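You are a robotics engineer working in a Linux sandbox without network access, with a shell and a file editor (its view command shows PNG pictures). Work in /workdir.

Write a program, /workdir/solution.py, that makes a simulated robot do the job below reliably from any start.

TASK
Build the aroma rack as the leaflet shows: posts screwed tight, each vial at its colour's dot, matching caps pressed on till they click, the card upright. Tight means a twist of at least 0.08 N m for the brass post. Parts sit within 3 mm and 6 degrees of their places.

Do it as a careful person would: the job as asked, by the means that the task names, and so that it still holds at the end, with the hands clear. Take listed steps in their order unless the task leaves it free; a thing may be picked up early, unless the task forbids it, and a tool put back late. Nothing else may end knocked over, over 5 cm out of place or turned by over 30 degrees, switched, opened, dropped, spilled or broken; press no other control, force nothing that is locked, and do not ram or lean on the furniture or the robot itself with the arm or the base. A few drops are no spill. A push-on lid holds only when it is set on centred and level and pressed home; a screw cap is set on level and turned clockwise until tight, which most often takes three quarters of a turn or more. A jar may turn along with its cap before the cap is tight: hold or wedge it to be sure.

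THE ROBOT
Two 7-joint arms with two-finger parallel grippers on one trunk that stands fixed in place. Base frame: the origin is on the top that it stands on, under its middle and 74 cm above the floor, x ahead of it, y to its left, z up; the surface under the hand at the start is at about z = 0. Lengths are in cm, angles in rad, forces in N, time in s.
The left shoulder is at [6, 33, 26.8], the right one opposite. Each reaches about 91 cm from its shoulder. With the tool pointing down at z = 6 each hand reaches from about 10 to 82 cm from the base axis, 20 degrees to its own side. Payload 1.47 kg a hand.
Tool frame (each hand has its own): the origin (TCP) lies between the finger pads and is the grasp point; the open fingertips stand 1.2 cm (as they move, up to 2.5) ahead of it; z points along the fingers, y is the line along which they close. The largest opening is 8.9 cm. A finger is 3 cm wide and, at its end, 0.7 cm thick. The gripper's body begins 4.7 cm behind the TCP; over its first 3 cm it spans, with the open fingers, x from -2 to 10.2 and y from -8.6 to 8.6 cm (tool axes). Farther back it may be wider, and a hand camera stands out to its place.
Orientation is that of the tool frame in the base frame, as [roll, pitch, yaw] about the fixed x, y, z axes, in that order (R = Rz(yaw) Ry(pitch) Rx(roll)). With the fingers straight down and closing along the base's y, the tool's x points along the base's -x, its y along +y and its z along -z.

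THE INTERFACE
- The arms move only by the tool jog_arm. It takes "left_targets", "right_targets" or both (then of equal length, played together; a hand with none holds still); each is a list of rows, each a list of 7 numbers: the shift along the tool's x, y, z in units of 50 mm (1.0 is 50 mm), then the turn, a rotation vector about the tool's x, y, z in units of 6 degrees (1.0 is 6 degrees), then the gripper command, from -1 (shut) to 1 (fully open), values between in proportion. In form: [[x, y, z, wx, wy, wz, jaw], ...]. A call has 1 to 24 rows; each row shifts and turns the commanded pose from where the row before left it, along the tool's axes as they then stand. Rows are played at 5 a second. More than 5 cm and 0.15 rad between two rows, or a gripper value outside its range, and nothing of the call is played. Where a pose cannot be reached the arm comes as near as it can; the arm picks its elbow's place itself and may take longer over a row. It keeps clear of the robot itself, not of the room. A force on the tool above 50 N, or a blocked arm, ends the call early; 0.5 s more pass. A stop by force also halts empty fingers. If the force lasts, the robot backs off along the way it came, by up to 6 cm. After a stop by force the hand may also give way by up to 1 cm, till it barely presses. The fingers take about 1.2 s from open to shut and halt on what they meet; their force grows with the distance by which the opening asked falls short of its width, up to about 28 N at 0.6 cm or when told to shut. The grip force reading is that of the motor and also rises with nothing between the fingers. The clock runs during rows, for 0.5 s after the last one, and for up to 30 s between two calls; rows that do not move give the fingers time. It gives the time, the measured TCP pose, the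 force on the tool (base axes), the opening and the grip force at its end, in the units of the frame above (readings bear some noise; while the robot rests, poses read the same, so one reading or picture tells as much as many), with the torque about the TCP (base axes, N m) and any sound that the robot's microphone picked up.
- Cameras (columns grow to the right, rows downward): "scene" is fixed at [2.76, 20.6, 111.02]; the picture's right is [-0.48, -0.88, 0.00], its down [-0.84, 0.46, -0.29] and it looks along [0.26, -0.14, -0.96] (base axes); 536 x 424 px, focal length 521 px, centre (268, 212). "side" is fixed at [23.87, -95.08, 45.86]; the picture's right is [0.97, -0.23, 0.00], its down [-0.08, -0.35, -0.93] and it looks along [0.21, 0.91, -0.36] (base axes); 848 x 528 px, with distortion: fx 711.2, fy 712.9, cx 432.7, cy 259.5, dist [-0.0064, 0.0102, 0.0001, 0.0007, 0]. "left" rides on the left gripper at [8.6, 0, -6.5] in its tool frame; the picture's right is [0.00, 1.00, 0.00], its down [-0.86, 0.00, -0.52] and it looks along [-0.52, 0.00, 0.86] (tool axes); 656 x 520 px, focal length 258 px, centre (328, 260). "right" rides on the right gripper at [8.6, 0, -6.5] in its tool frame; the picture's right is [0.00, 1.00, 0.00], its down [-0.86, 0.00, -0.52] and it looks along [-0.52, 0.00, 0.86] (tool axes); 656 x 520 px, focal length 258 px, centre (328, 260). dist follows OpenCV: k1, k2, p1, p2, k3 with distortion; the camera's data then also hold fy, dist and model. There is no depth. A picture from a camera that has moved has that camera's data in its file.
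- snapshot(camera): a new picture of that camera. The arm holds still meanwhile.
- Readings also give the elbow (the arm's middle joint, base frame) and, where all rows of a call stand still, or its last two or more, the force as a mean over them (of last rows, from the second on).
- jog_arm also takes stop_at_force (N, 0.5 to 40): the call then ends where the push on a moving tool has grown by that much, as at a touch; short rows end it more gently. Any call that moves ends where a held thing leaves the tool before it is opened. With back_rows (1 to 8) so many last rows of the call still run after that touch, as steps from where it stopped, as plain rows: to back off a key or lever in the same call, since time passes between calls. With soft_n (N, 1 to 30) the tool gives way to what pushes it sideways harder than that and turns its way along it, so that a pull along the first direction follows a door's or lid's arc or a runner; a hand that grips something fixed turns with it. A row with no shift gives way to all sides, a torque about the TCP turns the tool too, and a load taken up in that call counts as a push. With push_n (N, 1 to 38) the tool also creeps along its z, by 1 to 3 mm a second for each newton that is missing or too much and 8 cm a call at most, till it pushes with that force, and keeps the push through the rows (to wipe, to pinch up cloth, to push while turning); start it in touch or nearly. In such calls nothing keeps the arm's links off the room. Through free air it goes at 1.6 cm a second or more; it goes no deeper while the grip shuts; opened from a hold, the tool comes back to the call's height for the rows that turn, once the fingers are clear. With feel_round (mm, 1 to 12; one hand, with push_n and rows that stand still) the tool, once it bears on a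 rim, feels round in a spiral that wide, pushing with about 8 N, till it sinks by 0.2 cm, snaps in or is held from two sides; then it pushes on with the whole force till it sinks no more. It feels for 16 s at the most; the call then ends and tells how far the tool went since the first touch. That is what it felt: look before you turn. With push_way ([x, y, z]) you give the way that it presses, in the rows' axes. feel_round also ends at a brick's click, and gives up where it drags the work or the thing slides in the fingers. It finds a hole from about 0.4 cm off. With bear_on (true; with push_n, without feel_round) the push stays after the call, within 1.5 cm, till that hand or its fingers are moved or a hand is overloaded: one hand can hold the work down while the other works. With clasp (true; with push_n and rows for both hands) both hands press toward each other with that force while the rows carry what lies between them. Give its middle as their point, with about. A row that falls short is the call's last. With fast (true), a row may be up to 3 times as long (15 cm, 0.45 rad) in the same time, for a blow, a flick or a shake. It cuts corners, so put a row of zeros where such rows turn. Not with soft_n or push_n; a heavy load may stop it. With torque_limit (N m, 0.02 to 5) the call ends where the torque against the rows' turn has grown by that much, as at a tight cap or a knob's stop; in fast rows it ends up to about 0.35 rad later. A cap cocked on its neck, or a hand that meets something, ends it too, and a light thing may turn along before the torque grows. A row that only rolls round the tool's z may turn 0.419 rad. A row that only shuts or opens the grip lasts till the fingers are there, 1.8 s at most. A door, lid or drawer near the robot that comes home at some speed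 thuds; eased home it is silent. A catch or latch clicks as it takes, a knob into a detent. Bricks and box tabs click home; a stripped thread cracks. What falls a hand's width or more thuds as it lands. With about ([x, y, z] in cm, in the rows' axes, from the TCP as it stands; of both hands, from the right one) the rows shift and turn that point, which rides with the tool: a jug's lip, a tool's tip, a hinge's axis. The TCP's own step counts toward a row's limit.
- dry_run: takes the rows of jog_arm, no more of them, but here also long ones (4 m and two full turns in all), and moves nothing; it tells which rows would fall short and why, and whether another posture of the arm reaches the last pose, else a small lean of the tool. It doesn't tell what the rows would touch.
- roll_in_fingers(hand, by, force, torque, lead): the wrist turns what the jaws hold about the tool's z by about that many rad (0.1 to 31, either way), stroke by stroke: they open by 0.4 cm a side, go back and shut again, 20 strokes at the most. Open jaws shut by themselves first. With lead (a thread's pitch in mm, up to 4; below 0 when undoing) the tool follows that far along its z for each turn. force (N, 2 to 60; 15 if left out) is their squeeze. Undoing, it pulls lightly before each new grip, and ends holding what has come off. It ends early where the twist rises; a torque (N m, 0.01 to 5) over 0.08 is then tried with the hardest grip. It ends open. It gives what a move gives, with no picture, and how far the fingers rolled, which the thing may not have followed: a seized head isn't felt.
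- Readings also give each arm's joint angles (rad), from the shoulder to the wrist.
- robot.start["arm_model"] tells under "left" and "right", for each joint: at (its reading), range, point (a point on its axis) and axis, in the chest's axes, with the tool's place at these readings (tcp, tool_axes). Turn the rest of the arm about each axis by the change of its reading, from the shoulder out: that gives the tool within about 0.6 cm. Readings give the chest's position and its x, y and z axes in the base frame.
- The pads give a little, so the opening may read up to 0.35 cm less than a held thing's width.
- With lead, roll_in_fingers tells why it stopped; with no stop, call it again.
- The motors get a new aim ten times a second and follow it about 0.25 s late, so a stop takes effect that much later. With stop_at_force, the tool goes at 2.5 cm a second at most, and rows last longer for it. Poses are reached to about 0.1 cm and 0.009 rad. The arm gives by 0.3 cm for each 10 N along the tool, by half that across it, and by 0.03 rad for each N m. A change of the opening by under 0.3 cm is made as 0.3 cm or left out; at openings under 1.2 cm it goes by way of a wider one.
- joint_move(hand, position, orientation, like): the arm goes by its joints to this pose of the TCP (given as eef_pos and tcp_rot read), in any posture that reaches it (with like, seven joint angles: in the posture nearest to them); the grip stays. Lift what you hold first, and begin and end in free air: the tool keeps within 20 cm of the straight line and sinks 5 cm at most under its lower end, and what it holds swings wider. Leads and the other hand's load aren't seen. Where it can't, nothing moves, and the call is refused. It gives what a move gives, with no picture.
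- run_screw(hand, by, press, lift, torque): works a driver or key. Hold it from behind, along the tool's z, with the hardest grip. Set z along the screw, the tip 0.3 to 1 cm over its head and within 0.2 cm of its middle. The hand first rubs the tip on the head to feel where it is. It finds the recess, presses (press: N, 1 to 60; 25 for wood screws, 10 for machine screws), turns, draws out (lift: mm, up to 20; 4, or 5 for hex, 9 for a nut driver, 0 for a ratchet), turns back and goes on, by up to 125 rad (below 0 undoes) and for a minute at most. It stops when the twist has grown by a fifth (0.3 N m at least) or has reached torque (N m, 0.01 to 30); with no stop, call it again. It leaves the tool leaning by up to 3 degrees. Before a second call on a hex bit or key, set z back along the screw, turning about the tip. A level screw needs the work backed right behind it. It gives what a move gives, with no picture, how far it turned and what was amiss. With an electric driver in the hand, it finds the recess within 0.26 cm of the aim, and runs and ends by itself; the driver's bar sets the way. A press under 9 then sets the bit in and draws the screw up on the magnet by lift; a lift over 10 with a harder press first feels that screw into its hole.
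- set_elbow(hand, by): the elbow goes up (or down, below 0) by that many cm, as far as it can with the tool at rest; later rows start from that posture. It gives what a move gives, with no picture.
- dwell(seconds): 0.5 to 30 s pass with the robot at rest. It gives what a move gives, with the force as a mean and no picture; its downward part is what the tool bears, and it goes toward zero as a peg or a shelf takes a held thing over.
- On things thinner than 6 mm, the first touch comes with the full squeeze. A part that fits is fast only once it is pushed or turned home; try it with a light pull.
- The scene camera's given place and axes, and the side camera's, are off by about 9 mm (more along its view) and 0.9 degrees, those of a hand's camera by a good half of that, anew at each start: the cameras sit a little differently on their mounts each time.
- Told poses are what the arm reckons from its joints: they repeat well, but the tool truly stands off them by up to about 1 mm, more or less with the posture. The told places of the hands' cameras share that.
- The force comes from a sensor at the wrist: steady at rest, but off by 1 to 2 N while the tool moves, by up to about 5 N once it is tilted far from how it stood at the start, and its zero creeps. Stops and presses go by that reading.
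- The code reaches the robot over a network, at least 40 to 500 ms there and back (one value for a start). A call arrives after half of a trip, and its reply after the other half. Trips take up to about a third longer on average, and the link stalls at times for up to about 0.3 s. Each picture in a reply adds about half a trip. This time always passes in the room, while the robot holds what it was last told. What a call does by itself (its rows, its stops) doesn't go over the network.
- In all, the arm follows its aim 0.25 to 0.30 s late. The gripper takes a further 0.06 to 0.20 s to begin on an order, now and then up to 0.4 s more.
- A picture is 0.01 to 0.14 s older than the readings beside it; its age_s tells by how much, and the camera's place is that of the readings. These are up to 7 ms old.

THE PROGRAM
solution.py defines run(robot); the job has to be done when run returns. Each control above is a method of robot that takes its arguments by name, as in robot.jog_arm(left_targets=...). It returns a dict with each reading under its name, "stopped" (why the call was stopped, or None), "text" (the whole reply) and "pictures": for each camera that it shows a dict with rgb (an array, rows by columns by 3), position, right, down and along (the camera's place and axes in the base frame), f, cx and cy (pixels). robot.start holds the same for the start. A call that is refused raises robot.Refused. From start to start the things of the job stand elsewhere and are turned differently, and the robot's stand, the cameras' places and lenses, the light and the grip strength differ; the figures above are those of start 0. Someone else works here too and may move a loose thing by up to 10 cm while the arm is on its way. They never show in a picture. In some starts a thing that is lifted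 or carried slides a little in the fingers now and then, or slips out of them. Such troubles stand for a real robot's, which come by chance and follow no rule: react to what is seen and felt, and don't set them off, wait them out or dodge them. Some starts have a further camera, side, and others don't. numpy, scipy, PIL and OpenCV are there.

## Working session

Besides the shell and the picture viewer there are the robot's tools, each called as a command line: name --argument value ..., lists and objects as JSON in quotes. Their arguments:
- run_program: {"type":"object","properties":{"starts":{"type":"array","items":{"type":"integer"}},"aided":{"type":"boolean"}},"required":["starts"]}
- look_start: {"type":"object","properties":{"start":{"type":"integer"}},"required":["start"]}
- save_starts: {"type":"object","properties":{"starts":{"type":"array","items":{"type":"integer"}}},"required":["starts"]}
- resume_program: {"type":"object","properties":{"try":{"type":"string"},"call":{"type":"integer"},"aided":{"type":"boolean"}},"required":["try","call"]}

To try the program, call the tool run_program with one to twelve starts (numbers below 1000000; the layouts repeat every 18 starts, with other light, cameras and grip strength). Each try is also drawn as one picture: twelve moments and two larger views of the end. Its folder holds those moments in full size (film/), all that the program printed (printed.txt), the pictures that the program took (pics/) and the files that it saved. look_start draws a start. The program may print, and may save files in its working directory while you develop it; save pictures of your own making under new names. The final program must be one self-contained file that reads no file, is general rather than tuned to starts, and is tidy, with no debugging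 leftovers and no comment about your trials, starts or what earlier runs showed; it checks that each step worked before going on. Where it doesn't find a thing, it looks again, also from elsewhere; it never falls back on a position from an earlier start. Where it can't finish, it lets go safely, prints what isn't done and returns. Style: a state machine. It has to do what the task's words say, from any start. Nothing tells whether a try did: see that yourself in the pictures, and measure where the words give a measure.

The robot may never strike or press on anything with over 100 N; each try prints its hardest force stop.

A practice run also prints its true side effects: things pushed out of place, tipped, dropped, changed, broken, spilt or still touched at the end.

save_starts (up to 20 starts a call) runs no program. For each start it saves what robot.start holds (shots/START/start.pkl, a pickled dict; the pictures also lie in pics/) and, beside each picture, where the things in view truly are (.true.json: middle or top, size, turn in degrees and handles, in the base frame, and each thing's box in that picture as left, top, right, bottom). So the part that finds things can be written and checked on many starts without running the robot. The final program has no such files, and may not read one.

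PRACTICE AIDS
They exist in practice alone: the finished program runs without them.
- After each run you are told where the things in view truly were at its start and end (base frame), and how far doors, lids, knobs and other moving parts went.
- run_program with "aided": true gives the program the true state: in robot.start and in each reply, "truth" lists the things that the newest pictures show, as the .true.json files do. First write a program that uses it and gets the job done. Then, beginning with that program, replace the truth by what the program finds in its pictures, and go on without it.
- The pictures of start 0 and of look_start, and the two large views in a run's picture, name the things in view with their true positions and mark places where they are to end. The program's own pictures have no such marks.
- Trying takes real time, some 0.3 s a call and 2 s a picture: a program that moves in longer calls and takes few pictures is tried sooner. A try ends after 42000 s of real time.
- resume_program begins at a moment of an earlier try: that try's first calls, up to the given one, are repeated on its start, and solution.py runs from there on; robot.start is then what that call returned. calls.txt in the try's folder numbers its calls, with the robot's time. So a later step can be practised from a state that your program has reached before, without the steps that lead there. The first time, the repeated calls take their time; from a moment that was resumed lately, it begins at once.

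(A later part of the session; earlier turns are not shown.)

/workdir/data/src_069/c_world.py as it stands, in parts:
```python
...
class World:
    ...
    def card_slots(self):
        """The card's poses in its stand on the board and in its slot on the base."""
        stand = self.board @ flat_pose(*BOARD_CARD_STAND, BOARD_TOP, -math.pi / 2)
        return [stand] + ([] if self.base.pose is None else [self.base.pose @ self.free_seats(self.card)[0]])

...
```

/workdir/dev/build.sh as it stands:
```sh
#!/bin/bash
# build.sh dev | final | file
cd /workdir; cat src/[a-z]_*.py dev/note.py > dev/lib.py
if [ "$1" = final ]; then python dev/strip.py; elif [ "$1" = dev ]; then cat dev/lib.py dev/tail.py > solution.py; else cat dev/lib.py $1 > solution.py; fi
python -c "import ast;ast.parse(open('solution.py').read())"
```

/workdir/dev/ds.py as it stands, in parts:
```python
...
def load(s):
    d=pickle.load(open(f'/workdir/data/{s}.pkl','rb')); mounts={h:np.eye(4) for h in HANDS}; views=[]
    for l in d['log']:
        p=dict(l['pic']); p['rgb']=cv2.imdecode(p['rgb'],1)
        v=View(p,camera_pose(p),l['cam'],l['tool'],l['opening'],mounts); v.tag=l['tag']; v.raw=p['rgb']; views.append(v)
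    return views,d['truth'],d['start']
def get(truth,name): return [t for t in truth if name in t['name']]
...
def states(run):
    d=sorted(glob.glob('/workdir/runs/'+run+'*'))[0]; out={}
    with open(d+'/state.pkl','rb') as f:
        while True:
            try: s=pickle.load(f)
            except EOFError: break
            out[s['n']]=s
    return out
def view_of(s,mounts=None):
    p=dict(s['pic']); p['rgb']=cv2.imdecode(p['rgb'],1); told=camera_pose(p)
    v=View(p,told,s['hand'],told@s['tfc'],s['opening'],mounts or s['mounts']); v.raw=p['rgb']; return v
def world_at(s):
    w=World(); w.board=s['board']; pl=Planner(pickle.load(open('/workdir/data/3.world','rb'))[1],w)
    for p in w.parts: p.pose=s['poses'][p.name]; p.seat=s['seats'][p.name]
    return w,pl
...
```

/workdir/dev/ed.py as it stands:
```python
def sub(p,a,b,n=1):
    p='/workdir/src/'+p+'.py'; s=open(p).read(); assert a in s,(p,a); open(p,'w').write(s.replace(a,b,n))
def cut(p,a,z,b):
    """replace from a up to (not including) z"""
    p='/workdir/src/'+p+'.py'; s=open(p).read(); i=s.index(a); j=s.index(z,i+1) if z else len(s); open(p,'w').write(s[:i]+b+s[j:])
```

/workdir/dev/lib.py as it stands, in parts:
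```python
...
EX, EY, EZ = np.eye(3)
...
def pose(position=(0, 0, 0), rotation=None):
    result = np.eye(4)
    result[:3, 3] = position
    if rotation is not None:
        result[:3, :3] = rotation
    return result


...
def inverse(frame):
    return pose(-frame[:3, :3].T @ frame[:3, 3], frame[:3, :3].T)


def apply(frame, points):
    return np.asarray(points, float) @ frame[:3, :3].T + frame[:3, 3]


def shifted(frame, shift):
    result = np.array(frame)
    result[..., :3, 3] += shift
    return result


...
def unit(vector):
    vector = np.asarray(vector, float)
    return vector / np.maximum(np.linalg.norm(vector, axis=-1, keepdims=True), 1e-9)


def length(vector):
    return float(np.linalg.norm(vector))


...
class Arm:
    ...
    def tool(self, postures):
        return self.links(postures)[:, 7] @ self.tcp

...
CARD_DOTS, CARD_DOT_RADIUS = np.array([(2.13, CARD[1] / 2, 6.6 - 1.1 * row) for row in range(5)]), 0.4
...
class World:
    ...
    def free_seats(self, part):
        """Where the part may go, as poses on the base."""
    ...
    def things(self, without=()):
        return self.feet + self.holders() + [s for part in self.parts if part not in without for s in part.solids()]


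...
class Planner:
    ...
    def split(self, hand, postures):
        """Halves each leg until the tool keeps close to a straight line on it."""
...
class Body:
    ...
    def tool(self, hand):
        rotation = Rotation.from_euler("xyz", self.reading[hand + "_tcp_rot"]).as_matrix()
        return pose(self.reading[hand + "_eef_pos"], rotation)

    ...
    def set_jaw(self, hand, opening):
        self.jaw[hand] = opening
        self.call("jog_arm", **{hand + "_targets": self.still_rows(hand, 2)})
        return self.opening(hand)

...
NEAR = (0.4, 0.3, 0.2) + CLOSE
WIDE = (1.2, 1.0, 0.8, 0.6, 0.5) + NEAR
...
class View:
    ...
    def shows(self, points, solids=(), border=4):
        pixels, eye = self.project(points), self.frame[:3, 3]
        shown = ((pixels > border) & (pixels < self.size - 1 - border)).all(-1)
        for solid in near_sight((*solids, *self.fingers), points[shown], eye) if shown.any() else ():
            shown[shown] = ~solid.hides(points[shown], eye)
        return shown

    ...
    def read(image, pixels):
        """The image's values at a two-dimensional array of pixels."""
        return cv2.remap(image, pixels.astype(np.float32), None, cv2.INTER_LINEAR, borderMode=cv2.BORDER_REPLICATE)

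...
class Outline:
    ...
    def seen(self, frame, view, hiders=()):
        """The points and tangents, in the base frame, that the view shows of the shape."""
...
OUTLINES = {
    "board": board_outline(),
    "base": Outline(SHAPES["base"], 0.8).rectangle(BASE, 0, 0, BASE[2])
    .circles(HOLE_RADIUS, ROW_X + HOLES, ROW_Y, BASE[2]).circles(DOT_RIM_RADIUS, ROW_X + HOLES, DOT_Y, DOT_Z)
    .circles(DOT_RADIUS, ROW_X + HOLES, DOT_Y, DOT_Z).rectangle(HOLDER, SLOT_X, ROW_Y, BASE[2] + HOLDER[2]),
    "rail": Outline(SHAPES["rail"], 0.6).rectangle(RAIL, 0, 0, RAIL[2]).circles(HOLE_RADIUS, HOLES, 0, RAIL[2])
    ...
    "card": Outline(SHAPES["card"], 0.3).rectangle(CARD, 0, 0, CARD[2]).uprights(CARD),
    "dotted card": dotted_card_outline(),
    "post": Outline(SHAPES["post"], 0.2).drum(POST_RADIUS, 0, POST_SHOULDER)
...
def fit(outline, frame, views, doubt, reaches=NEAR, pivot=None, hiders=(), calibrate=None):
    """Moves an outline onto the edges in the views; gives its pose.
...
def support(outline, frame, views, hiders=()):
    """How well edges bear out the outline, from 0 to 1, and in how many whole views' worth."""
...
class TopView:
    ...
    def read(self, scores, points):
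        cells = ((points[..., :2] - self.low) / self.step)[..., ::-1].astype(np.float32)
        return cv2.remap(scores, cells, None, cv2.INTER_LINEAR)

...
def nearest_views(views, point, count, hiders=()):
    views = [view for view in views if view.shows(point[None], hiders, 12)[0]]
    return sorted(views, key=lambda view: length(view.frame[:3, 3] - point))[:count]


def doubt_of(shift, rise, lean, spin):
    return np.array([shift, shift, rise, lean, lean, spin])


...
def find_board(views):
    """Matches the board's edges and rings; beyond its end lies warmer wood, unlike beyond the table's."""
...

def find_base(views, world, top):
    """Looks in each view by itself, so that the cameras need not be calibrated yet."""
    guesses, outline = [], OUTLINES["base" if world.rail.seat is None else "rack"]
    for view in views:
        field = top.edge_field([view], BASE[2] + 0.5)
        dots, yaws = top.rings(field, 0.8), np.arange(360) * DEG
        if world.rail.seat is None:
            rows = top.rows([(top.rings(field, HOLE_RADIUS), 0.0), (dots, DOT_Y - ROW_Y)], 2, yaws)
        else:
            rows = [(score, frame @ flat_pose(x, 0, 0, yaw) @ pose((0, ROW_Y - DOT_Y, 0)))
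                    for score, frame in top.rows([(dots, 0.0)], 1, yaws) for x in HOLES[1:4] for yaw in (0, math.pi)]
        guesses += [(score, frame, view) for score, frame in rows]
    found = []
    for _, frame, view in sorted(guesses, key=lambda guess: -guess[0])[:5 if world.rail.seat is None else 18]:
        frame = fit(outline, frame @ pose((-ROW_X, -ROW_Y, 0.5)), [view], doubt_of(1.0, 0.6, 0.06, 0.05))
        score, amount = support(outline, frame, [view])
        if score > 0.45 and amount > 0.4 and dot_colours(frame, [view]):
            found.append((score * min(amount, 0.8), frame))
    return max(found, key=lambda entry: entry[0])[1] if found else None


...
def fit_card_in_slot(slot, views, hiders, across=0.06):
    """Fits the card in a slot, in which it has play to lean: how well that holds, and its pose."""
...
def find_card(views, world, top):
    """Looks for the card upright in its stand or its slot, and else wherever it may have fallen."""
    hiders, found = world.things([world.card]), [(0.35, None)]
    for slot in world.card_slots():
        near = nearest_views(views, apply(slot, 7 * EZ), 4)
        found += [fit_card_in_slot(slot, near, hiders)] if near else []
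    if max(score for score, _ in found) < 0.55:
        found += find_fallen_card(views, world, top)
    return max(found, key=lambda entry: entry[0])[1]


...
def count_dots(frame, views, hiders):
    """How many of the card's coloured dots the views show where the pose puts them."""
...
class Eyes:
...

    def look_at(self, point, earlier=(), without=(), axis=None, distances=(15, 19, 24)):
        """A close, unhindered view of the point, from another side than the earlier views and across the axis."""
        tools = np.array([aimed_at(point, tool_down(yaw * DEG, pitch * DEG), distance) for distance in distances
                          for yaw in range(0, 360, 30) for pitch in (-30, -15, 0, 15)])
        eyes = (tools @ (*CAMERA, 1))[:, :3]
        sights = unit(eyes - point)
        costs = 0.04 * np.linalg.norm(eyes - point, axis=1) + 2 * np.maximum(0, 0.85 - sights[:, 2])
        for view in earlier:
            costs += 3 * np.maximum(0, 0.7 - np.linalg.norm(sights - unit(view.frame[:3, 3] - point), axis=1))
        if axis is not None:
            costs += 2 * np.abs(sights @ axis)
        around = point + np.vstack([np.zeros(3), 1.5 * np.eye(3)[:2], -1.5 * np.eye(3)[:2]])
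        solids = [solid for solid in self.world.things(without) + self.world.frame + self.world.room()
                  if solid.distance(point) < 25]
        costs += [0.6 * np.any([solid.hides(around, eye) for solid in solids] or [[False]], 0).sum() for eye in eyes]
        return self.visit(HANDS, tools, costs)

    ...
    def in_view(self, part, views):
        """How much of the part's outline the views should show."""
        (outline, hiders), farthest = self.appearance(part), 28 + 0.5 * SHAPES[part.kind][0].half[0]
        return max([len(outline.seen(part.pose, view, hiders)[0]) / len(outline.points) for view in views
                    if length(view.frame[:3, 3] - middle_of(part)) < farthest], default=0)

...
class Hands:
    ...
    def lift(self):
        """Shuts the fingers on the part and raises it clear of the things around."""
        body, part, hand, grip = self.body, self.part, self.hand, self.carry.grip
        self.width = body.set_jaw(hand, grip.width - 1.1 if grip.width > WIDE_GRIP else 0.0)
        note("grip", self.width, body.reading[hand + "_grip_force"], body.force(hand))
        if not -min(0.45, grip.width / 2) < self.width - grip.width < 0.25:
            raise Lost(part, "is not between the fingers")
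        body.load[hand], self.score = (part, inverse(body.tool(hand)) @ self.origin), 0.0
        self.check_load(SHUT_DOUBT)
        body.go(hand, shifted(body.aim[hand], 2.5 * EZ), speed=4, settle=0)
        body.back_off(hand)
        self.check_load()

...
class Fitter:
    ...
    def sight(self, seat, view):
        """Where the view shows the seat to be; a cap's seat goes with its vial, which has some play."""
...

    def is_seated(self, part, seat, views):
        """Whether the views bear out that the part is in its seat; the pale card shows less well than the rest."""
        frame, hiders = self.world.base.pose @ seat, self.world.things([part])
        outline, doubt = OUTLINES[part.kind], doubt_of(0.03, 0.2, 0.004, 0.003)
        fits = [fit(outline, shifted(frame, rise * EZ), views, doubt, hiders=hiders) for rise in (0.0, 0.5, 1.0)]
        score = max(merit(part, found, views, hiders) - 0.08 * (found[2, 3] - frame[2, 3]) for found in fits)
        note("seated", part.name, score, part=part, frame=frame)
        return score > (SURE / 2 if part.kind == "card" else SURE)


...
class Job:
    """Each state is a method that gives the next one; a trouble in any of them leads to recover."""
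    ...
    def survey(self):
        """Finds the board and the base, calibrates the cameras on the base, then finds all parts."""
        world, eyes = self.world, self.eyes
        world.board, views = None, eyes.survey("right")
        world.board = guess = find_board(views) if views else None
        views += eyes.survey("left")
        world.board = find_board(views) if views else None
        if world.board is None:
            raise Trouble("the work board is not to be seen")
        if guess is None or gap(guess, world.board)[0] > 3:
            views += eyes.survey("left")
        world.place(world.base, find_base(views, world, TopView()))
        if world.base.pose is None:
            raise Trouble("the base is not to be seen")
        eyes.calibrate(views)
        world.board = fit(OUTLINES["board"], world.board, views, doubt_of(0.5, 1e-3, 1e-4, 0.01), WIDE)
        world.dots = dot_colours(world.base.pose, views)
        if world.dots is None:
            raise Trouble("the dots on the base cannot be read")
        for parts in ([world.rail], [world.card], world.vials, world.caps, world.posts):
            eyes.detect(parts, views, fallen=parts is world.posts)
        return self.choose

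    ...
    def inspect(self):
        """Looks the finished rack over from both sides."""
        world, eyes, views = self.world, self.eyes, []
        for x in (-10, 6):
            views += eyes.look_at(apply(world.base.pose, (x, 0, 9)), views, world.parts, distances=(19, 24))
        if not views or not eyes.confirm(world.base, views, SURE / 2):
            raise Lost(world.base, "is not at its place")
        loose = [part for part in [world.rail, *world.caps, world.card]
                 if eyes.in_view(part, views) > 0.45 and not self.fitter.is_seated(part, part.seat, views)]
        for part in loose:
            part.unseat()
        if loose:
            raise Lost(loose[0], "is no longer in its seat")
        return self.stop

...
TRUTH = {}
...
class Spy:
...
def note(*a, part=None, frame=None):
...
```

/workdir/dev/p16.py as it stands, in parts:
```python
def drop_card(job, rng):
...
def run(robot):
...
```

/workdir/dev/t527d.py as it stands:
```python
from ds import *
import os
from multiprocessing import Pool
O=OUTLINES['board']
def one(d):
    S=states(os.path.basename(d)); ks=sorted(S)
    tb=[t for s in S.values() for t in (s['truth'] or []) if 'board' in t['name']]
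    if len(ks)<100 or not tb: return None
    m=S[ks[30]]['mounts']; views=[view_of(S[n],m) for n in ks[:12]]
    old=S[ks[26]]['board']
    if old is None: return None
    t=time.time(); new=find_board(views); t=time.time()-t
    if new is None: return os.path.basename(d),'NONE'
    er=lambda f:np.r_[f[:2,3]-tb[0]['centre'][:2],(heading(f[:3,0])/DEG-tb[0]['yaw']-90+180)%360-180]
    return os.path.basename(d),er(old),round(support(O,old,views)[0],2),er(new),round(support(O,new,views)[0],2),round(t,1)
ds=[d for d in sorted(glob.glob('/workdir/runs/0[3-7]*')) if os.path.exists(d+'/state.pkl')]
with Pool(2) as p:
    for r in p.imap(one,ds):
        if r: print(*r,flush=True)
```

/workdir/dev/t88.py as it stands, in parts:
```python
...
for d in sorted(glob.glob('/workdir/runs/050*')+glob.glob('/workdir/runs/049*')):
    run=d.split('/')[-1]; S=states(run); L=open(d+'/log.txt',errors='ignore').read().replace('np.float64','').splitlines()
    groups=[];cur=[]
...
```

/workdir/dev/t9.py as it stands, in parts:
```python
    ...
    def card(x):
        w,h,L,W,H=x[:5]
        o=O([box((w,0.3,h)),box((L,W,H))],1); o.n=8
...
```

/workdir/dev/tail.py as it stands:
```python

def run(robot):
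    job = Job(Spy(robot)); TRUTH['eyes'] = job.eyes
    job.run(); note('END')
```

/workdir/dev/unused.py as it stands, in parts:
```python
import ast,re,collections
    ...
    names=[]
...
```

```bash
cd /workdir/dev && python - <<'EOF'
from ed import *
sub('g_find','''def find_base(views, world, top):''','''def settle_board(guess, views):
    """The board's pose in calibrated views: fitted from the guess and from a new search, whichever holds better."""
    outline, doubt = OUTLINES["board"], doubt_of(0.5, 1e-3, 1e-4, 0.01)
    fits = [fit(outline, frame, views, doubt, reaches)
            for frame, reaches in ((guess, WIDE), (find_board(views), NEAR)) if frame is not None]
    return max(fits, key=lambda frame: support(outline, frame, views)[0])


def find_base(views, world, top):''')
sub('z_job','''world.board = fit(OUTLINES["board"], world.board, views, doubt_of(0.5, 1e-3, 1e-4, 0.01), WIDE)''','''world.board = settle_board(world.board, views)''')
sub('j_hands','''        self.width = body.set_jaw(hand, grip.width - 1.1''','''        in_hand = inverse(body.tool(hand)) @ self.origin
        self.width = body.set_jaw(hand, grip.width - 1.1''')
sub('j_hands','''(part, inverse(body.tool(hand)) @ self.origin), 0.0''','''(part, in_hand), 0.0''')
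EOF
cd /workdir && cat src/[a-z]_*.py dev/note.py > dev/lib.py && cd dev && sed -e 's/new=find_board(views)/new=settle_board(old,views)/' t527d.py > t527e.py && time python t527e.py > /tmp/b.txt; python - <<'EOF'
import re,numpy as np
for l in open('/tmp/b.txt'):
    v=re.findall(r'\[([^\]]*)\]',l)
    if len(v)<2: print(l.strip()); continue
    a,b=[np.array(x.split(),float) for x in v]
    if max(abs(a[:2]).max(),abs(b[:2]).max())>0.2 or max(abs(a[2]),abs(b[2]))>0.3: print(l.strip())
print(len(open('/tmp/b.txt').readlines()))
EOF
```

```text
030_start396 [0.08 0.26 0.51] 0.28 [0.1  0.25 0.52] 0.28 1.7
030_start397 [0.08 0.1  0.47] 0.55 [-0.    0.1   0.47] 0.63 1.8
044_start433 [0.17 0.03 0.43] 0.53 [0.09 0.04 0.42] 0.6 1.7
047_start469 [ 0.08 -0.01  0.49] 0.57 [ 0.05 -0.01  0.49] 0.57 1.9
048_start469 [ 0.04 -0.05  0.48] 0.63 [-0.   -0.05  0.36] 0.69 1.9
049_start469 [ 0.06 -0.01  0.52] 0.57 [ 0.05 -0.01  0.51] 0.57 1.9
049_start482 [ 0.13 -0.02  0.32] 0.49 [ 0.01 -0.05  0.33] 0.63 1.7
050_start469 [ 0.1  -0.03  0.52] 0.54 [ 0.05 -0.03  0.51] 0.57 1.8
050_start482 [ 0.13 -0.03  0.32] 0.5 [ 0.   -0.04  0.33] 0.64 1.9
051_start482 [ 0.14 -0.03  0.34] 0.5 [ 0.   -0.04  0.35] 0.64 1.7
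057_start518 [ 0.09 -0.41  0.52] 0.35 [-0.03  0.12  0.18] 0.72 1.7
070_start527 [ 0.57 -0.07  1.02] 0.32 [ 0.03 -0.05 -0.02] 0.63 1.7
59
real	1m4.260s
user	1m57.041s
sys	0m7.359s
```

```bash
cd /workdir/dev && python - <<'EOF'
from ed import *
sub('j_hands','''        in_hand = inverse(body.tool(hand)) @ self.origin
''','''        aimed = body.tool(hand)
''')
sub('j_hands','''        body.load[hand], self.score = (part, in_hand), 0.0''','''        given = (body.tool(hand) - aimed)[:3, 3] @ aimed[:3, 1]
        self.origin = shifted(self.origin, given * aimed[:3, 1])
        body.load[hand], self.score = (part, inverse(body.tool(hand)) @ self.origin), 0.0''')
sub('j_hands','''        """Shuts the fingers on the part and raises it clear of the things around."""''','''        """Shuts the fingers on the part and raises it clear of the things around.

        Where the arm gives way along the line of closing, the part stood off its supposed place by that much.
        """''')
EOF
cd /workdir && cat src/[a-z]_*.py dev/note.py > dev/lib.py && cd dev && cat > tcard.py <<'EOF'
from ds import *
import os
from multiprocessing import Pool
def scores(s):
    w,pl=world_at(s); v=view_of(s)
    if w.base.pose is None: return None
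    seat=w.card.seat if w.card.seat is not None else w.free_seats(w.card)[0]
    slot=w.base.pose@seat; hid=w.things([w.card])
    mid=apply(slot,CARD_DOTS[2]*(0,0,1)); sight=v.frame[:3,3]-mid
    face=abs(unit(sight)@slot[:3,1])
    O=OUTLINES['dotted card']
    inview=len(OUTLINES['card'].seen(slot,v,hid)[0])/len(OUTLINES['card'].points)
    if inview<0.45 or length(sight)>33: return None
    sc,fr=fit_card_in_slot(slot,[v],hid)
    pts=apply(fr,CARD_DOTS*(np.sign(sight@slot[:3,1]),)*1 if False else CARD_DOTS*(np.sign(sight@slot[:3,1]),np.sign(sight@slot[:3,1]),1))
    return round(face,2),round(length(sight)),round(sc,2),round(support(O,fr,[v],hid)[0],2),count_dots(fr,[v],hid),int(v.shows(pts,hid).sum())
def one(d):
    S=states(os.path.basename(d)); ks=sorted(S); out=[]
    for n in ks[-2:]:
        if S[n]['seats'].get('card') is not None:
            out.append(('POS',os.path.basename(d),n,scores(S[n])))
    neg=[n for n in ks[30:] if S[n]['seats'].get('card') is None and not (S[n]['load'] and S[n]['load'][0]=='card')]
    got=0
    for n in neg[::5]:
        r=scores(S[n])
        if r and r[0]>0.25:
            out.append(('NEG',os.path.basename(d),n,r)); got+=1
            if got>2: break
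    return out
ds=[d for d in sorted(glob.glob('/workdir/runs/0[2-7]*')) if os.path.exists(d+'/state.pkl')]
def safe(d):
    try: return one(d)
    except Exception as e: return [('ERR',d,repr(e))]
with Pool(2) as p:
    for r in p.imap(safe,ds):
        for x in r: print(*x,flush=True)
EOF
time python tcard.py > /tmp/c.txt; grep -c POS /tmp/c.txt; grep -c NEG /tmp/c.txt; grep ERR /tmp/c.txt | head -3; sed -i 's/np.float64//g' /tmp/c.txt; grep POS /tmp/c.txt | awk '{$1="";print}' | sort -k3 | head -150
```

```text
152
113
 044_start439 181 ((0.0), 23, (0.84), (0.86), 0, 5)
 024_start387 163 ((0.0), 23, (0.89), (0.91), 0, 5)
 029_start378 284 ((0.0), 23, (0.89), (0.91), 0, 5)
 030_start399 152 ((0.0), 23, (0.91), (0.93), 0, 5)
 029_start386 174 ((0.0), 23, (0.94), (0.95), 0, 5)
 042_start430 171 ((0.0), 24, (0.79), (0.8), 0, 5)
 021_start360 150 ((0.0), 24, (0.91), (0.92), 0, 5)
 024_start395 164 ((0.01), 22, (0.82), (0.85), 0, 5)
 028_start381 155 ((0.01), 23, (0.88), (0.88), 0, 5)
 044_start441 178 ((0.01), 23, (0.9), (0.91), 0, 5)
 030_start405 174 ((0.01), 24, (0.82), (0.88), 0, 5)
 029_start388 173 ((0.01), 32, (0.84), (0.84), 0, 3)
 050_start471 388 ((0.02), 22, (0.84), (0.86), 0, 5)
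 029_start388 174 ((0.02), 22, (0.92), (0.93), 0, 5)
 021_start370 192 ((0.02), 23, (0.84), (0.83), 0, 5)
 047_start477 169 ((0.02), 23, (0.86), (0.88), 0, 5)
 030_start397 195 ((0.02), 24, (0.74), (0.78), 0, 5)
 029_start379 165 ((0.02), 24, (0.84), (0.86), 0, 5)
 042_start424 174 ((0.03), 23, (0.9), (0.92), 0, 5)
 044_start435 163 ((0.05), 23, (0.77), (0.66), 0, 5)
 030_start411 149 ((0.07), 24, (0.66), (0.55), 0, 5)
 024_start379 229 ((0.08), 26, (0.73), (0.6), 0, 5)
 044_start445 157 ((0.12), 25, (0.74), (0.68), 0, 5)
 021_start367 209 ((0.13), 23, (0.7), (0.66), 1, 5)
 030_start403 182 ((0.14), 23, (0.76), (0.69), 0, 5)
 028_start385 176 ((0.15), 25, (0.7), (0.68), 1, 5)
 037_start411 30 ((0.16), 21, (0.69), (0.62), 4, 5)
 035_start411 33 ((0.16), 21, (0.7), (0.64), 3, 5)
 024_start389 161 ((0.16), 23, (0.72), (0.69), 1, 5)
 029_start383 158 ((0.16), 24, (0.55), (0.51), 0, 5)
 024_start383 160 ((0.16), 24, (0.58), (0.54), 2, 5)
 047_start475 179 ((0.16), 24, (0.65), (0.62), 1, 5)
 042_start416 159 ((0.16), 24, (0.65), (0.67), 3, 5)
 028_start394 171 ((0.16), 24, (0.77), (0.74), 2, 5)
 050_start478 361 ((0.17), 22, (0.6), (0.61), 4, 5)
 047_start471 157 ((0.17), 23, (0.62), (0.62), 1, 5)
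 042_start428 174 ((0.17), 24, (0.6), (0.64), 4, 5)
 029_start380 153 ((0.17), 24, (0.67), (0.69), 3, 5)
 049_start484 378 ((0.17), 24, (0.74), (0.74), 3, 5)
 070_start527 174 ((0.17), 25, (0.33), (0.27), 0, 5)
 030_start407 182 ((0.17), 25, (0.66), (0.66), 2, 5)
 044_start433 175 ((0.17), 25, (0.67), (0.68), 3, 5)
 041_start396 13 ((0.18), 22, (0.73), (0.71), 4, 5)
 044_start443 152 ((0.18), 23, (0.69), (0.71), 4, 5)
 021_start364 165 ((0.18), 24, (0.7), (0.7), 3, 5)
 029_start390 186 ((0.18), 24, (0.74), (0.7), 1, 5)
 028_start393 160 ((0.19), 23, (0.7), (0.68), 1, 5)
 030_start413 176 ((0.19), 23, (0.72), (0.74), 4, 5)
 029_start384 165 ((0.2), 23, (0.59), (0.63), 4, 5)
 024_start384 150 ((0.2), 23, (0.6), (0.62), 4, 5)
 050_start469 380 ((0.2), 24, (0.7), (0.7), 2, 5)
 031_start396 15 ((0.21), 22, (0.64), (0.65), 4, 5)
 030_start396 172 ((0.21), 22, (0.65), (0.64), 3, 5)
 040_start411 21 ((0.21), 22, (0.74), (0.74), 4, 5)
 030_start409 165 ((0.24), 22, (0.61), (0.65), 4, 5)
 029_start391 175 ((0.25), 23, (0.59), (0.61), 3, 5)
 029_start392 183 ((0.3), 24, (0.62), (0.7), 4, 5)
 028_start392 198 ((0.3), 24, (0.63), (0.71), 4, 5)
 028_start382 157 ((0.31), 24, (0.58), (0.67), 4, 5)
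 024_start386 195 ((0.32), 24, (0.57), (0.66), 4, 5)
 042_start418 169 ((0.32), 25, (0.56), (0.63), 4, 5)
 034_start403 93 ((0.32), 27, (0.27), (0.27), 0, 5)
 021_start372 170 ((0.34), 24, (0.53), (0.51), 2, 5)
 051_start486 332 ((0.34), 25, (0.62), (0.69), 4, 5)
 030_start400 161 ((0.35), 24, (0.58), (0.66), 4, 5)
 047_start454 158 ((0.35), 25, (0.59), (0.68), 4, 5)
 044_start447 173 ((0.35), 25, (0.61), (0.68), 4, 5)
 042_start426 163 ((0.4), 22, (0.64), (0.58), 4, 5)
 044_start437 156 ((0.4), 23, (0.64), (0.73), 4, 5)
 047_start473 171 ((0.43), 23, (0.66), (0.6), 4, 5)
 021_start360 149 None
 021_start364 164 None
 021_start367 208 None
 021_start370 191 None
 021_start372 169 None
 024_start379 228 None
 024_start383 159 None
 024_start384 149 None
 024_start386 194 None
 024_start387 162 None
 024_start389 160 None
 024_start395 163 None
 028_start381 154 None
 028_start382 156 None
 028_start385 175 None
 028_start392 197 None
 028_start393 159 None
 028_start394 170 None
 029_start378 283 None
 029_start379 164 None
 029_start380 152 None
 029_start383 157 None
 029_start384 164 None
 029_start386 173 None
 029_start390 185 None
 029_start391 174 None
 029_start392 182 None
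 030_start396 171 None
 030_start397 194 None
 030_start399 151 None
 030_start400 160 None
 030_start403 181 None
 030_start405 173 None
 030_start407 181 None
 030_start409 164 None
 030_start411 148 None
 030_start413 175 None
 031_start396 14 None
 032_start396 29 None
 032_start396 30 None
 034_start403 92 None
 035_start411 32 None
 037_start411 29 None
 039_start396 32 None
 039_start396 33 None
 040_start411 20 None
 041_start396 12 None
 042_start416 158 None
 042_start418 168 None
 042_start420 219 None
 042_start420 220 None
 042_start422 245 None
 042_start422 246 None
 042_start424 173 None
 042_start426 162 None
 042_start428 173 None
 042_start430 170 None
 044_start433 174 None
 044_start435 162 None
 044_start437 155 None
 044_start439 180 None
 044_start441 177 None
 044_start443 151 None
 044_start445 156 None
 044_start447 172 None
 047_start454 157 None
 047_start471 156 None
 047_start473 170 None
 047_start475 178 None
 047_start477 168 None
 048_start469 228 None
 048_start469 229 None
 049_start484 377 None
 050_start469 379 None
 050_start470 747 None
 050_start470 748 None
 050_start471 387 None
 050_start478 360 None
 051_start470 295 None
 051_start470 296 None
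real	0m56.676s
user	1m35.428s
sys	0m5.280s
```

```bash
cd /workdir/dev; grep NEG /tmp/c.txt | tr -d '(),' | awk '{print $8,$6,$7,$4,$5,$9,$2,$3}' | sort -rn | head -20; echo; grep NEG /tmp/c.txt | tr -d '(),' | awk '{print $7,$6,$8,$4,$5,$9,$2,$3}' | sort -rn | head -8; grep -h "" /tmp/c.txt | grep -E "034_start403|042_start42[02]|050_start470"; tail -5 ../runs/034_start403/log.txt
```

```text
4 0.84 0.86 0.42 15 5 050_start482 236
4 0.77 0.75 0.45 15 5 049_start482 325
4 0.75 0.64 0.48 15 5 050_start470 362
4 0.73 0.71 0.27 15 5 042_start420 181
4 0.71 0.72 0.4 15 5 050_start469 219
1 0.15 0.17 0.66 21 5 047_start475 71
0 0.58 0.58 0.28 15 5 050_start478 205
0 0.38 0.35 0.37 27 5 025_start12 51
0 0.38 0.31 0.83 24 5 021_start368 66
0 0.37 0.32 0.29 22 5 063_start516 296
0 0.37 0.29 0.83 23 5 029_start386 66
0 0.35 0.31 0.77 23 5 029_start390 146
0 0.33 0.27 0.84 24 5 042_start422 56
0 0.32 0.35 0.52 29 5 024_start386 31
0 0.32 0.26 0.83 23 5 021_start368 41
0 0.29 0.24 0.84 26 5 047_start454 31
0 0.28 0.27 0.48 15 5 051_start470 280
0 0.28 0.23 0.97 27 5 048_start469 54
0 0.27 0.27 0.31 29 5 051_start486 121
0 0.27 0.26 0.47 33 5 029_start386 101

0.86 0.84 4 0.42 15 5 050_start482 236
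0.75 0.77 4 0.45 15 5 049_start482 325
0.72 0.71 4 0.4 15 5 050_start469 219
0.71 0.73 4 0.27 15 5 042_start420 181
0.64 0.75 4 0.48 15 5 050_start470 362
0.58 0.58 0 0.28 15 5 050_start478 205
0.35 0.38 0 0.37 27 5 025_start12 51
0.35 0.32 0 0.52 29 5 024_start386 31
POS 034_start403 92 None
POS 034_start403 93 ((0.32), 27, (0.27), (0.27), 0, 5)
POS 042_start420 219 None
POS 042_start420 220 None
NEG 042_start420 164 ((0.26), 24, (0.13), (0.17), 0, 5)
NEG 042_start420 181 ((0.27), 15, (0.73), (0.71), 4, 5)
NEG 042_start420 199 ((0.53), 22, (0.2), (0.18), 0, 5)
POS 042_start422 245 None
POS 042_start422 246 None
NEG 042_start422 56 ((0.84), 24, (0.33), (0.27), 0, 5)
NEG 042_start422 225 ((0.53), 21, (0.1), (0.13), 0, 5)
POS 050_start470 747 None
POS 050_start470 748 None
NEG 050_start470 362 ((0.48), 15, (0.75), (0.64), 4, 5)
NEG 050_start470 484 ((0.59), 24, (0.16), (0.18), 0, 5)
NEG 050_start470 618 ((0.52), 25, (0.22), (0.22), 0, 5)
[352 1878s p91] confirm rail 0.79 [ 0.04 -0.05  0.01] | err [0.02 0.04 0.05] tilt 3 est 2.6
[353 1883s p91] TROUBLE push the rail could not be reached 
[361 1896s p93] confirm rail 0.91 [-0.09  0.02 -0.01] | err [-0.06  0.05  0.04] tilt 3 est 2.6
[361 1896s p93] TROUBLE push the rail cannot be gripped 
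[363 1902s p93] END 
```

```bash
cd /workdir/dev && python - <<'EOF'
from ed import *
sub('h_eyes','''    def look_at(self, point, earlier=(), without=(), axis=None, distances=(15, 19, 24)):
        """A close, unhindered view of the point, from another side than the earlier views and across the axis."""''','''    def look_at(self, point, earlier=(), without=(), axis=None, distances=(15, 19, 24), normal=None):
        """A close, unhindered view of the point from another side than the earlier views.

        If they are given, it looks across the axis, and onto a face with that normal.
        """''')
sub('h_eyes','''            costs += 2 * np.abs(sights @ axis)
''','''            costs += 2 * np.abs(sights @ axis)
        if normal is not None:
            costs += 6 * np.maximum(0, 0.5 - np.abs(sights @ normal))
''')
sub('g_find','''    hiders, found = world.things([world.card]), [(0.35, None)]
    for slot in world.card_slots():
        near = nearest_views(views, apply(slot, 7 * EZ), 4)
        found += [fit_card_in_slot(slot, near, hiders)] if near else []
''','''    hiders, found = world.things([world.card]), [(0.0, None)]
    for slot, least in zip(world.card_slots(), (0.35, 0.45)):
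        near = nearest_views(views, apply(slot, 7 * EZ), 4)
        score, frame = fit_card_in_slot(slot, near, hiders) if near else (0.0, None)
        found += [(score, frame)] if score > least else []
''')
sub('k_fit','''    def is_seated(self, part, seat, views):''','''    def shows_card(self, views):
        """Looks at the card's face to tell whether it stands in its slot; edge-on, the empty slot looks much alike."""
        card, slot = self.world.card, self.world.base.pose @ self.world.card.seat
        middle, hiders = apply(slot, CARD_DOTS[2, 2] * EZ), self.world.things([card])
        views = self.eyes.look_at(middle, without=[card], distances=(19, 24), normal=slot[:3, 1]) or views
        score, frame = fit_card_in_slot(slot, views, hiders)
        note("face", score, count_dots(frame, views, hiders), unit(views[0].frame[:3, 3] - middle) @ slot[:3, 1], part=card, frame=frame)
        return score > 0.5 or count_dots(frame, views, hiders) > 1

    def is_seated(self, part, seat, views):''')
sub('z_job','''        """Looks the finished rack over from both sides."""''','''        """Looks the finished rack over from both sides, and at the card's face."""''')
sub('z_job','''        loose = [part for part in [world.rail, *world.caps, world.card]
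                 if eyes.in_view(part, views) > 0.45 and not self.fitter.is_seated(part, part.seat, views)]
''','''        loose = [part for part in [world.rail, *world.caps]
                 if eyes.in_view(part, views) > 0.45 and not self.fitter.is_seated(part, part.seat, views)]
        loose += [] if self.fitter.shows_card(views) else [world.card]
''')
EOF
cat p18.py; cat p16.py; grep -n "def unseat" -A8 ../src/c_world.py; tail -22 ../runs/070_start527/log.txt; cat strip.py
```

```text
def run(robot):
    spy = Spy(robot); spy.start = dict(robot.start)
    spy.start['pictures'] = {h: robot.snapshot(camera=h)['pictures'][h] for h in HANDS}
    job = Job(spy); TRUTH['eyes'] = job.eyes
    plain = job.choose
    def choose():
        job.world.base.done = True
        if all(p.done for p in job.world.posts): return job.stop
        return plain()
    job.choose = choose
    job.run(); note('END')

def drop_card(job, rng):
    w, body, hands, part = job.world, job.body, job.hands, job.world.card
    grips = hands.grips
    carry = grips.carry(part, [(0.0, part.pose)], SEAT_GRIPS['card'])
    part.seat, part.done = None, False
    hands.approach(part, carry); hands.lift(); hand = carry.hand
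    stand, slot = w.card_slots()
    for _ in range(30):
        share = rng.choice([0.0, rng.uniform(0, 0.25), rng.uniform(0, 1), rng.uniform(0, 1)])
        flip = flat_pose(0, 0, 0, math.pi * rng.integers(2))
        frame = flat_pose(*((1 - share) * stand + share * slot)[:3, 3] + (*rng.normal(0, 0.2 + 6 * min(share, 1 - share), 2), 0), heading(stand[:3, 0]) + share * rng.uniform(-1.5, 1.5)) @ flip
        frame = shifted(frame, EZ * (rng.uniform(4.2, 6.5) if share == 0 else rng.uniform(6, 10)))
        while grips.room_for(part, frame[None], 3.0)[0] < 2.6 and frame[2, 3] < 25: frame = shifted(frame, EZ)
        ways = grips.open_ways(part, [(0.0, frame)], carry.grip)
        if not ways: continue
        way = grips.best_way(hand, [x._replace(rise=0.1) for x in ways], carry.grip.opening)
        if way.cost < np.inf: break
    else:
        hands.put_back(); return
    body.reach(hand, way.tool, way.posture)
    body.jaw[hand] = 1.6
    toward = unit((slot - frame)[:3, 3] * (1, 1, 0)) if share else 0
    body.load[hand] = None
    part.last, part.pose = middle_of(part, frame), None
    body.move(hand, shifted(body.aim[hand], 4 * toward + 2.5 * EZ), speed=10, settle=3)
    body.rest(2.0)
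    note('DROP', f'{share:.2f}', frame[:3, 3], [(t['centre'], t['yaw'], t['tilt'], t['foot_top_z']) for t in body.robot._r.snapshot(camera='scene').get('truth', []) if 'card' in t['name']])

def run(robot):
    job = Job(Spy(robot)); TRUTH['eyes'] = job.eyes; w, body, hands = job.world, job.body, job.hands
    plain, drops, rng = job.insert, [0], np.random.default_rng(int(robot.start['right_eef_pos'][0] * 100))
    def insert():
        part, hand = job.part, hands.hand
        if part.kind == 'vial' and sum(not v.done for v in w.vials) == 1 and drops[0] < 3:
            drops[0] += 1
            spot = apply(w.board, (rng.uniform(-7, 3), rng.uniform(26, 31), 0))
            frame = axis_pose((*spot[:2], 6.0), EZ + 0.25 * level(rng.uniform(0, 6.3)))
            ways = hands.grips.open_ways(part, [(0.0, frame)], job.carry.grip)
            way = hands.grips.best_way(hand, [x._replace(rise=0.1) for x in ways], job.carry.grip.opening) if ways else None
            if way and way.cost < np.inf:
                body.reach(hand, way.tool, way.posture)
                part.pose = hands.held_pose()
                body.set_jaw(hand, 5.0); body.move(hand, shifted(body.aim[hand], 8 * EZ)); body.set_jaw(hand, 0.0); body.rest(2)
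                note('DROP vial', frame[:3, 3], [(apply(inverse(w.board), t['centre']), t['yaw'], t['tilt']) for t in body.robot._r.snapshot(camera='scene').get('truth', []) if NAMES[part.colour] in t['name']])
                body.load[hand] = None; part.last, part.pose = middle_of(part, frame), None
                raise Lost(part, 'has slipped out of the fingers')
        return plain()
    job.insert = insert
    job.run(); note('END')
    job.survey = job.choose
    for trial in range(4):
        if not all(p.done for p in w.parts): break
        job.tries.clear(); job.hemmed_in.clear(); job.hands.grips.avoid.clear(); job.hands.grips.failures.clear()
        try:
            drop_card(job, rng)
        except Trouble as trouble:
            note('HARNESS', trouble); job.part, job.trouble, job.failed = w.card, trouble, None; w.card.doubted = True; job.survey = job.recover
        job.run(); note('END', w.card.done); job.survey = job.choose
144:    def unseat(self):
145-        self.seat, self.done, self.doubted = None, False, True
146-
147-    def solids(self):
148-        return [] if self.pose is None else [solid.moved(self.pose) for solid in SHAPES[self.kind]]
149-
150-
151-class World:
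152-    """What is known about the places of the parts, the board and the room around it."""
[594 1253s p166] guided 0.40 
[598 1258s p167] lean -2.48 | err [0.47 0.02 0.05] tilt 9 est 2.8
[600 1261s p167] guided 0.40 
[604 1265s p168] lean -2.00 | err [0.44 0.01 0.05] tilt 8 est 2.3
[606 1268s p168] guided 0.40 
[610 1273s p169] lean -2.01 | err [0.44 0.01 0.05] tilt 8 est 2.3
[612 1276s p169] guided 0.40 
[616 1280s p170] lean -3.13 | err [ 0.63 -0.13  0.05] tilt 7 est 3.4
[618 1284s p170] guided 0.40 
[622 1288s p171] lean 0.17 | err [0.35 0.18 0.05] tilt 7 est 0.1
[624 1291s p172] confirm base 0.76 [ 0.01 -0.03 -0.  ] | err [ 0.07 -0.07 -0.54] tilt 0 est 0.3
[624 1291s p172] seated card 0.44 | err [-4.68  0.05  4.86] tilt 113 est 0.3
[624 1291s p172] lean -0.72 | err [-4.67  0.12  4.85] tilt 113 est 1.0
[630 1300s p174] confirm base 0.71 [0.01 0.03 0.  ] | err [ 0.08 -0.03 -0.54] tilt 0 est 0.3
[630 1300s p174] seated rail 0.77 | err [ 0.01 -0.13  0.01] tilt 0 est 0.3
[630 1300s p174] seated red cap 0.82 | err [ 0.13 -0.03  0.07] tilt 0 est 0.3
[630 1300s p174] seated yellow cap 0.73 | err [0.03 0.07 0.07] tilt 0 est 0.3
[630 1300s p174] seated green cap 0.77 | err [ 0.13 -0.03  0.07] tilt 0 est 0.3
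[630 1300s p174] seated purple cap 0.80 | err [ 0.03 -0.03  0.07] tilt 0 est 0.3
[630 1300s p174] seated black cap 0.79 | err [ 0.03 -0.03  0.07] tilt 0 est 0.3
[630 1300s p174] seated card 0.20 | err [-4.69  0.09  4.86] tilt 113 est 0.3
[631 1308s p174] END 
import ast, glob, re
text = ''.join(open(f).read() for f in sorted(glob.glob('/workdir/src/[a-z]_*.py')))
drop = set()
def is_note(e):
    return isinstance(e, ast.Call) and getattr(e.func, 'id', '') == 'note' or isinstance(e, ast.IfExp) and is_note(e.body)
for node in ast.walk(ast.parse(text)):
    if isinstance(node, ast.Expr) and is_note(node.value):
        drop |= set(range(node.lineno, node.end_lineno + 1))
text = ''.join(l for i, l in enumerate(text.splitlines(True), 1) if i not in drop)
text = text.replace('except NoWay as trouble:\n                continue', 'except NoWay:\n                continue')
text = re.sub(r'\n{2,}(# -{20,}\n# [^\n]*\n# -{20,})', r'\n\n\n\1', text)
assert 'note(' not in text and 'sound(' not in text
open('/workdir/solution.py', 'w').write(text)
```

```bash
cd /workdir/dev && python - <<'EOF'
s=open('p16.py').read()
head=s[:s.index('def run(robot):')]
open('p20.py','w').write(head+'''def run(robot):
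    job = Job(Spy(robot)); TRUTH['eyes'] = job.eyes; w, body, hands = job.world, job.body, job.hands
    rng = np.random.default_rng(int(robot.start['right_eef_pos'][0] * 100) + 1)
    job.run(); note('END')
    for trial in range(2):
        if not all(p.done for p in w.parts): break
        job.tries.clear(); job.hemmed_in.clear(); job.hands.grips.avoid.clear(); job.hands.grips.failures.clear()
        seat, where = w.card.seat, w.card.pose
        try:
            drop_card(job, rng)
        except Trouble as trouble:
            note('HARNESS', trouble); break
        w.card.seat, w.card.pose, w.card.done = seat, where, True
        job.survey = job.choose
        job.run(); note('END', w.card.done)
''')
EOF
cd /workdir && dev/build.sh dev/p20.py
```

```text
(no output)
```

run_program --starts '[527,518]' --aided true

```text
start 527: the program ran to its end; ended at 1681 s after 849 calls; force stops 0; side effects: none; picture: runs/071_start527/film.png
truly, at the start (base frame, cm): aroma rack base middle [20.4, -7.8, 2.6], turned -90.0 degrees; holed rail middle [41.1, 2.6, 1.4], turned 139.0 degrees; cherry vial middle [28.2, 17.2, 5.8], turned -90.0 degrees; lemon vial middle [25.2, 24.2, 5.8], turned -90.0 degrees; mint vial middle [35.2, 17.2, 5.8], turned -90.0 degrees; violet vial middle [18.2, 24.2, 5.8], turned -90.0 degrees; pepper vial middle [32.2, 24.2, 5.8], turned -90.0 degrees; key card middle [40.2, -35.8, 5.4], turned -90.0 degrees; brass post middle [10.9, 14.3, 0.8], turned 102.0 degrees; brass post middle [21.2, -35.9, 1.7], turned -32.0 degrees; red vial cap middle [25.3, -44.1, 1.8], turned -147.0 degrees; yellow vial cap middle [27.4, -34.1, 1.8], turned 101.0 degrees; green vial cap middle [36.4, -39.8, 1.8], turned -91.0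 degrees; purple vial cap middle [36.5, -34.6, 1.8], turned 64.0 degrees; black vial cap middle [18.2, -39.8, 1.8], turned -90.0 degrees; aroma rack leaflet middle [58.2, -42.3, 13.3], turned -89.0 degrees
truly, at the end (base frame, cm): aroma rack base middle [20.2, -7.7, 2.6], turned -90.0 degrees; holed rail middle [20.6, -3.6, 7.8], turned 90.0 degrees; cherry vial middle [20.5, 5.1, 7.0], turned 75.0 degrees; lemon vial middle [20.6, 0.7, 7.0], turned 166.0 degrees; mint vial middle [20.5, -3.6, 7.0], turned -165.0 degrees; violet vial middle [20.6, -8.1, 7.0], turned -122.0 degrees; pepper vial middle [20.6, -12.5, 7.0], turned -122.0 degrees; key card middle [20.5, -22.0, 7.6], turned -90.0 degrees; brass post middle [20.5, -16.3, 5.9], turned -155.0 degrees; brass post middle [20.6, 8.9, 5.9], turned -119.0 degrees; red vial cap middle [20.5, 5.1, 11.6], turned -12.0 degrees; yellow vial cap middle [20.6, 0.7, 11.6], turned -4.0 degrees; green vial cap middle [20.5, -3.6, 11.6], turned 29.0 degrees; purple vial cap middle [20.6, -8.1, 11.6], turned 123.0 degrees; black vial cap middle [20.6, -12.5, 11.6], turned -46.0 degrees
The aroma rack is built.
The aroma rack is built.
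The aroma rack is built.

start 518: the program ran to its end; ended at 2022 s after 1005 calls; force stops 0; side effects: none; picture: runs/071_start518/film.png
truly, at the start (base frame, cm): aroma rack base middle [19.3, 1.1, 2.6], turned -90.0 degrees; holed rail middle [34.1, 0.0, 1.4], turned 75.0 degrees; cherry vial middle [27.0, 26.1, 5.8], turned -90.0 degrees; lemon vial middle [24.0, 33.1, 5.8], turned -90.0 degrees; mint vial middle [34.0, 26.1, 5.8], turned -90.0 degrees; violet vial middle [17.0, 33.1, 5.8], turned -90.0 degrees; pepper vial middle [31.0, 33.1, 5.8], turned -90.0 degrees; key card middle [39.2, -26.9, 5.4], turned -90.0 degrees; brass post middle [11.3, 23.4, 1.1], turned -180.0 degrees; brass post middle [16.9, -23.2, 1.7], turned 51.0 degrees; red vial cap middle [22.2, -34.0, 1.8], turned 1.0 degrees; yellow vial cap middle [26.7, -21.5, 1.8], turned 62.0 degrees; green vial cap middle [35.6, -34.4, 1.8], turned -47.0 degrees; purple vial cap middle [35.0, -24.2, 1.8], turned -173.0 degrees; black vial cap middle [18.5, -29.2, 1.8], turned 46.0 degrees; aroma rack leaflet middle [57.4, -36.4, 13.3], turned -89.0 degrees
truly, at the end (base frame, cm): aroma rack base middle [19.1, 0.9, 2.6], turned -90.0 degrees; holed rail middle [19.4, 4.8, 7.8], turned 90.0 degrees; cherry vial middle [19.5, 13.7, 7.0], turned 82.0 degrees; lemon vial middle [19.5, 9.3, 7.0], turned 129.0 degrees; mint vial middle [19.3, 4.9, 7.0], turned -46.0 degrees; violet vial middle [19.4, 0.5, 7.0], turned 1.0 degrees; pepper vial middle [19.4, -4.0, 7.0], turned -60.0 degrees; key card middle [19.3, -13.4, 7.6], turned -90.0 degrees; brass post middle [19.4, -7.7, 5.9], turned -41.0 degrees; brass post middle [19.4, 17.5, 5.9], turned -126.0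 degrees; red vial cap middle [19.5, 13.7, 11.6], turned -122.0 degrees; yellow vial cap middle [19.5, 9.3, 11.6], turned 77.0 degrees; green vial cap middle [19.3, 4.9, 11.6], turned 45.0 degrees; purple vial cap middle [19.4, 0.5, 11.6], turned -53.0 degrees; black vial cap middle [19.4, -4.0, 11.6], turned 81.0 degrees
The aroma rack is built.
The aroma rack is built.
The aroma rack is built.
```

```bash
cd /workdir && for s in 527 518; do echo == $s; grep -E "TROUBLE|DROP|HARNESS|END|face|PLAN card|PUSH" runs/071_start$s/log.txt | cut -c1-220; done; dev/build.sh dev; dev/build.sh final; python dev/unused.py; awk 'length>120' solution.py; grep -nE "note\(|sound\(|truth|open\(" solution.py; wc -l solution.py
```

```text
== 527
[165 398s p47] TROUBLE set_down the right hand has lost its load 
[165 398s p47] TROUBLE put_back the post 2 has slipped out of the fingers 
[190 442s p55] TROUBLE set_down the right hand has lost its load 
[190 442s p55] TROUBLE put_back the post 2 has slipped out of the fingers 
[225 502s p65] TROUBLE set_down the post 2 did not stay where it was set 
[294 720s p85] TROUBLE take the left hand was stopped: stopped in row 4 (left hand): the held thing left the tool; the commanded pose is now the measured one 
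[294 720s p85] TROUBLE put_back the rail has slipped out of the fingers 
[601 1277s p171] PLAN card seat right 1.31 0.00 0.31 6.00 
[656 1358s p187] face 0.74 4 0.51 | err [ 0.02 -0.05  0.09] tilt 0 est 0.3
[657 1362s p187] END 
[673 1395s p191] DROP 0.31 [ 35.18 -31.71   9.33] [([35.0, -31.4, 5.4], -76.0, 0, [0.9, 9.9])] 
[682 1409s p194] face 0.20 0 0.50 | err [-14.27   9.43   2.28] tilt 0 est 3.7
[682 1409s p194] TROUBLE inspect the card is no longer in its seat 
[695 1432s p198] PLAN card seat right 1.30 0.00 0.29 6.00 
[768 1542s p217] face 0.75 4 0.50 | err [ 0.04 -0.04  0.09] tilt 2 est 1.9
[769 1546s p217] END True 
[784 1576s p221] DROP 0.40 [ 32.41 -30.58   8.3 ] [([32.3, -30.5, 5.4], 100.0, 1, [0.9, 9.9])] 
[793 1590s p224] face 0.22 0 0.49 | err [-11.28   8.43   2.26] tilt 1 est 7.0
[793 1590s p224] TROUBLE inspect the card is no longer in its seat 
[800 1598s p226] PLAN card seat right 1.60 0.00 0.58 6.00 
[846 1677s p239] face 0.74 4 0.50 | err [ 0.02 -0.1   0.09] tilt 0 est 0.2
[847 1680s p239] END True 
== 518
[155 310s p45] TROUBLE take the left hand was stopped: stopped in row 4 (left hand): the held thing left the tool; the commanded pose is now the measured one 
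[155 310s p45] TROUBLE put_back the post 1 has slipped out of the fingers 
[204 403s p58] TROUBLE take the post 1 has slipped out of the fingers 
[281 661s p80] TROUBLE take the left hand was stopped: stopped in row 6 (left hand): the held thing left the tool; the commanded pose is now the measured one 
[281 661s p80] TROUBLE put_back the post 2 has slipped out of the fingers 
[647 1383s p184] PLAN card seat right 0.82 0.00 0.29 6.00 
[713 1480s p200] face 0.76 4 0.49 | err [-0.02  0.06 -0.03] tilt 0 est 0.2
[715 1484s p200] END 
[730 1515s p204] DROP 0.15 [ 36.09 -24.34   9.39] [([40.2, -23.6, 2.1], 89.0, 90, [0.9, 3.4])] 
[739 1529s p207] face 0.22 0 0.51 | err [-20.45  10.19   5.45] tilt 90 est 5.5
[739 1529s p207] TROUBLE inspect the card is no longer in its seat 
[745 1536s p209] PLAN card seat left 2.43 0.80 1.12 6.00 
[748 1550s p210] TROUBLE take the card is not at its place 
[754 1558s p212] PUSH card right [ 0.09  0.35 -0.93] -0.09 [-5.36  9.61  0.  ] 
[771 1598s p215] PUSH card left [ 0.1  -0.24 -0.97] -0.33 [-2.78  6.42  0.  ] 
[787 1635s p218] PLAN card [[ -0.71  -0.71   0.  ] [ 36.86 -13.71   1.04]] right 3.01 0.80 1.43 6.00 
[793 1656s p219] TROUBLE take the card needs another grip 
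[793 1656s p219] PUSH card left [-0.1  -0.35 -0.93] 0.53 [-3.23  6.21  0.  ] 
[809 1690s p222] PLAN card [[  0.71   0.71   0.  ] [ 32.48 -20.04   1.04]] right 2.14 0.60 0.27 6.00 
[831 1728s p228] PLAN card seat left 3.16 0.00 0.37 6.00 
[884 1823s p241] face 0.74 4 0.51 | err [-0.    0.01  0.  ] tilt 0 est 0.7
[886 1828s p241] END True 
[902 1859s p245] DROP 0.68 [ 24.55 -18.11  11.42] [([32.5, -17.9, 1.0], 68.0, 90, [0.9, 1.2])] 
[911 1873s p248] face 0.18 0 -0.51 | err [-13.52   4.53   6.58] tilt 90 est 3.8
[911 1873s p248] TROUBLE inspect the card is no longer in its seat 
[917 1880s p250] PLAN card seat left 1.97 0.00 0.68 6.00 
[950 1943s p258] TROUBLE verify the card leans in its slot 
[1001 2017s p271] face 0.74 4 0.51 | err [-0.01 -0.02  0.03] tilt 0 est 0.6
[1003 2022s p271] END True 
2914 solution.py
```

```bash
cd /workdir && cp solution.py data/final_072.py && rm -rf data/src_072 && cp -r src data/src_072 && md5sum solution.py && python -m pyflakes solution.py 2>/dev/null | head
```

```text
8d09f4fbc1c64f36f219a0c61e2c4724  solution.py
```

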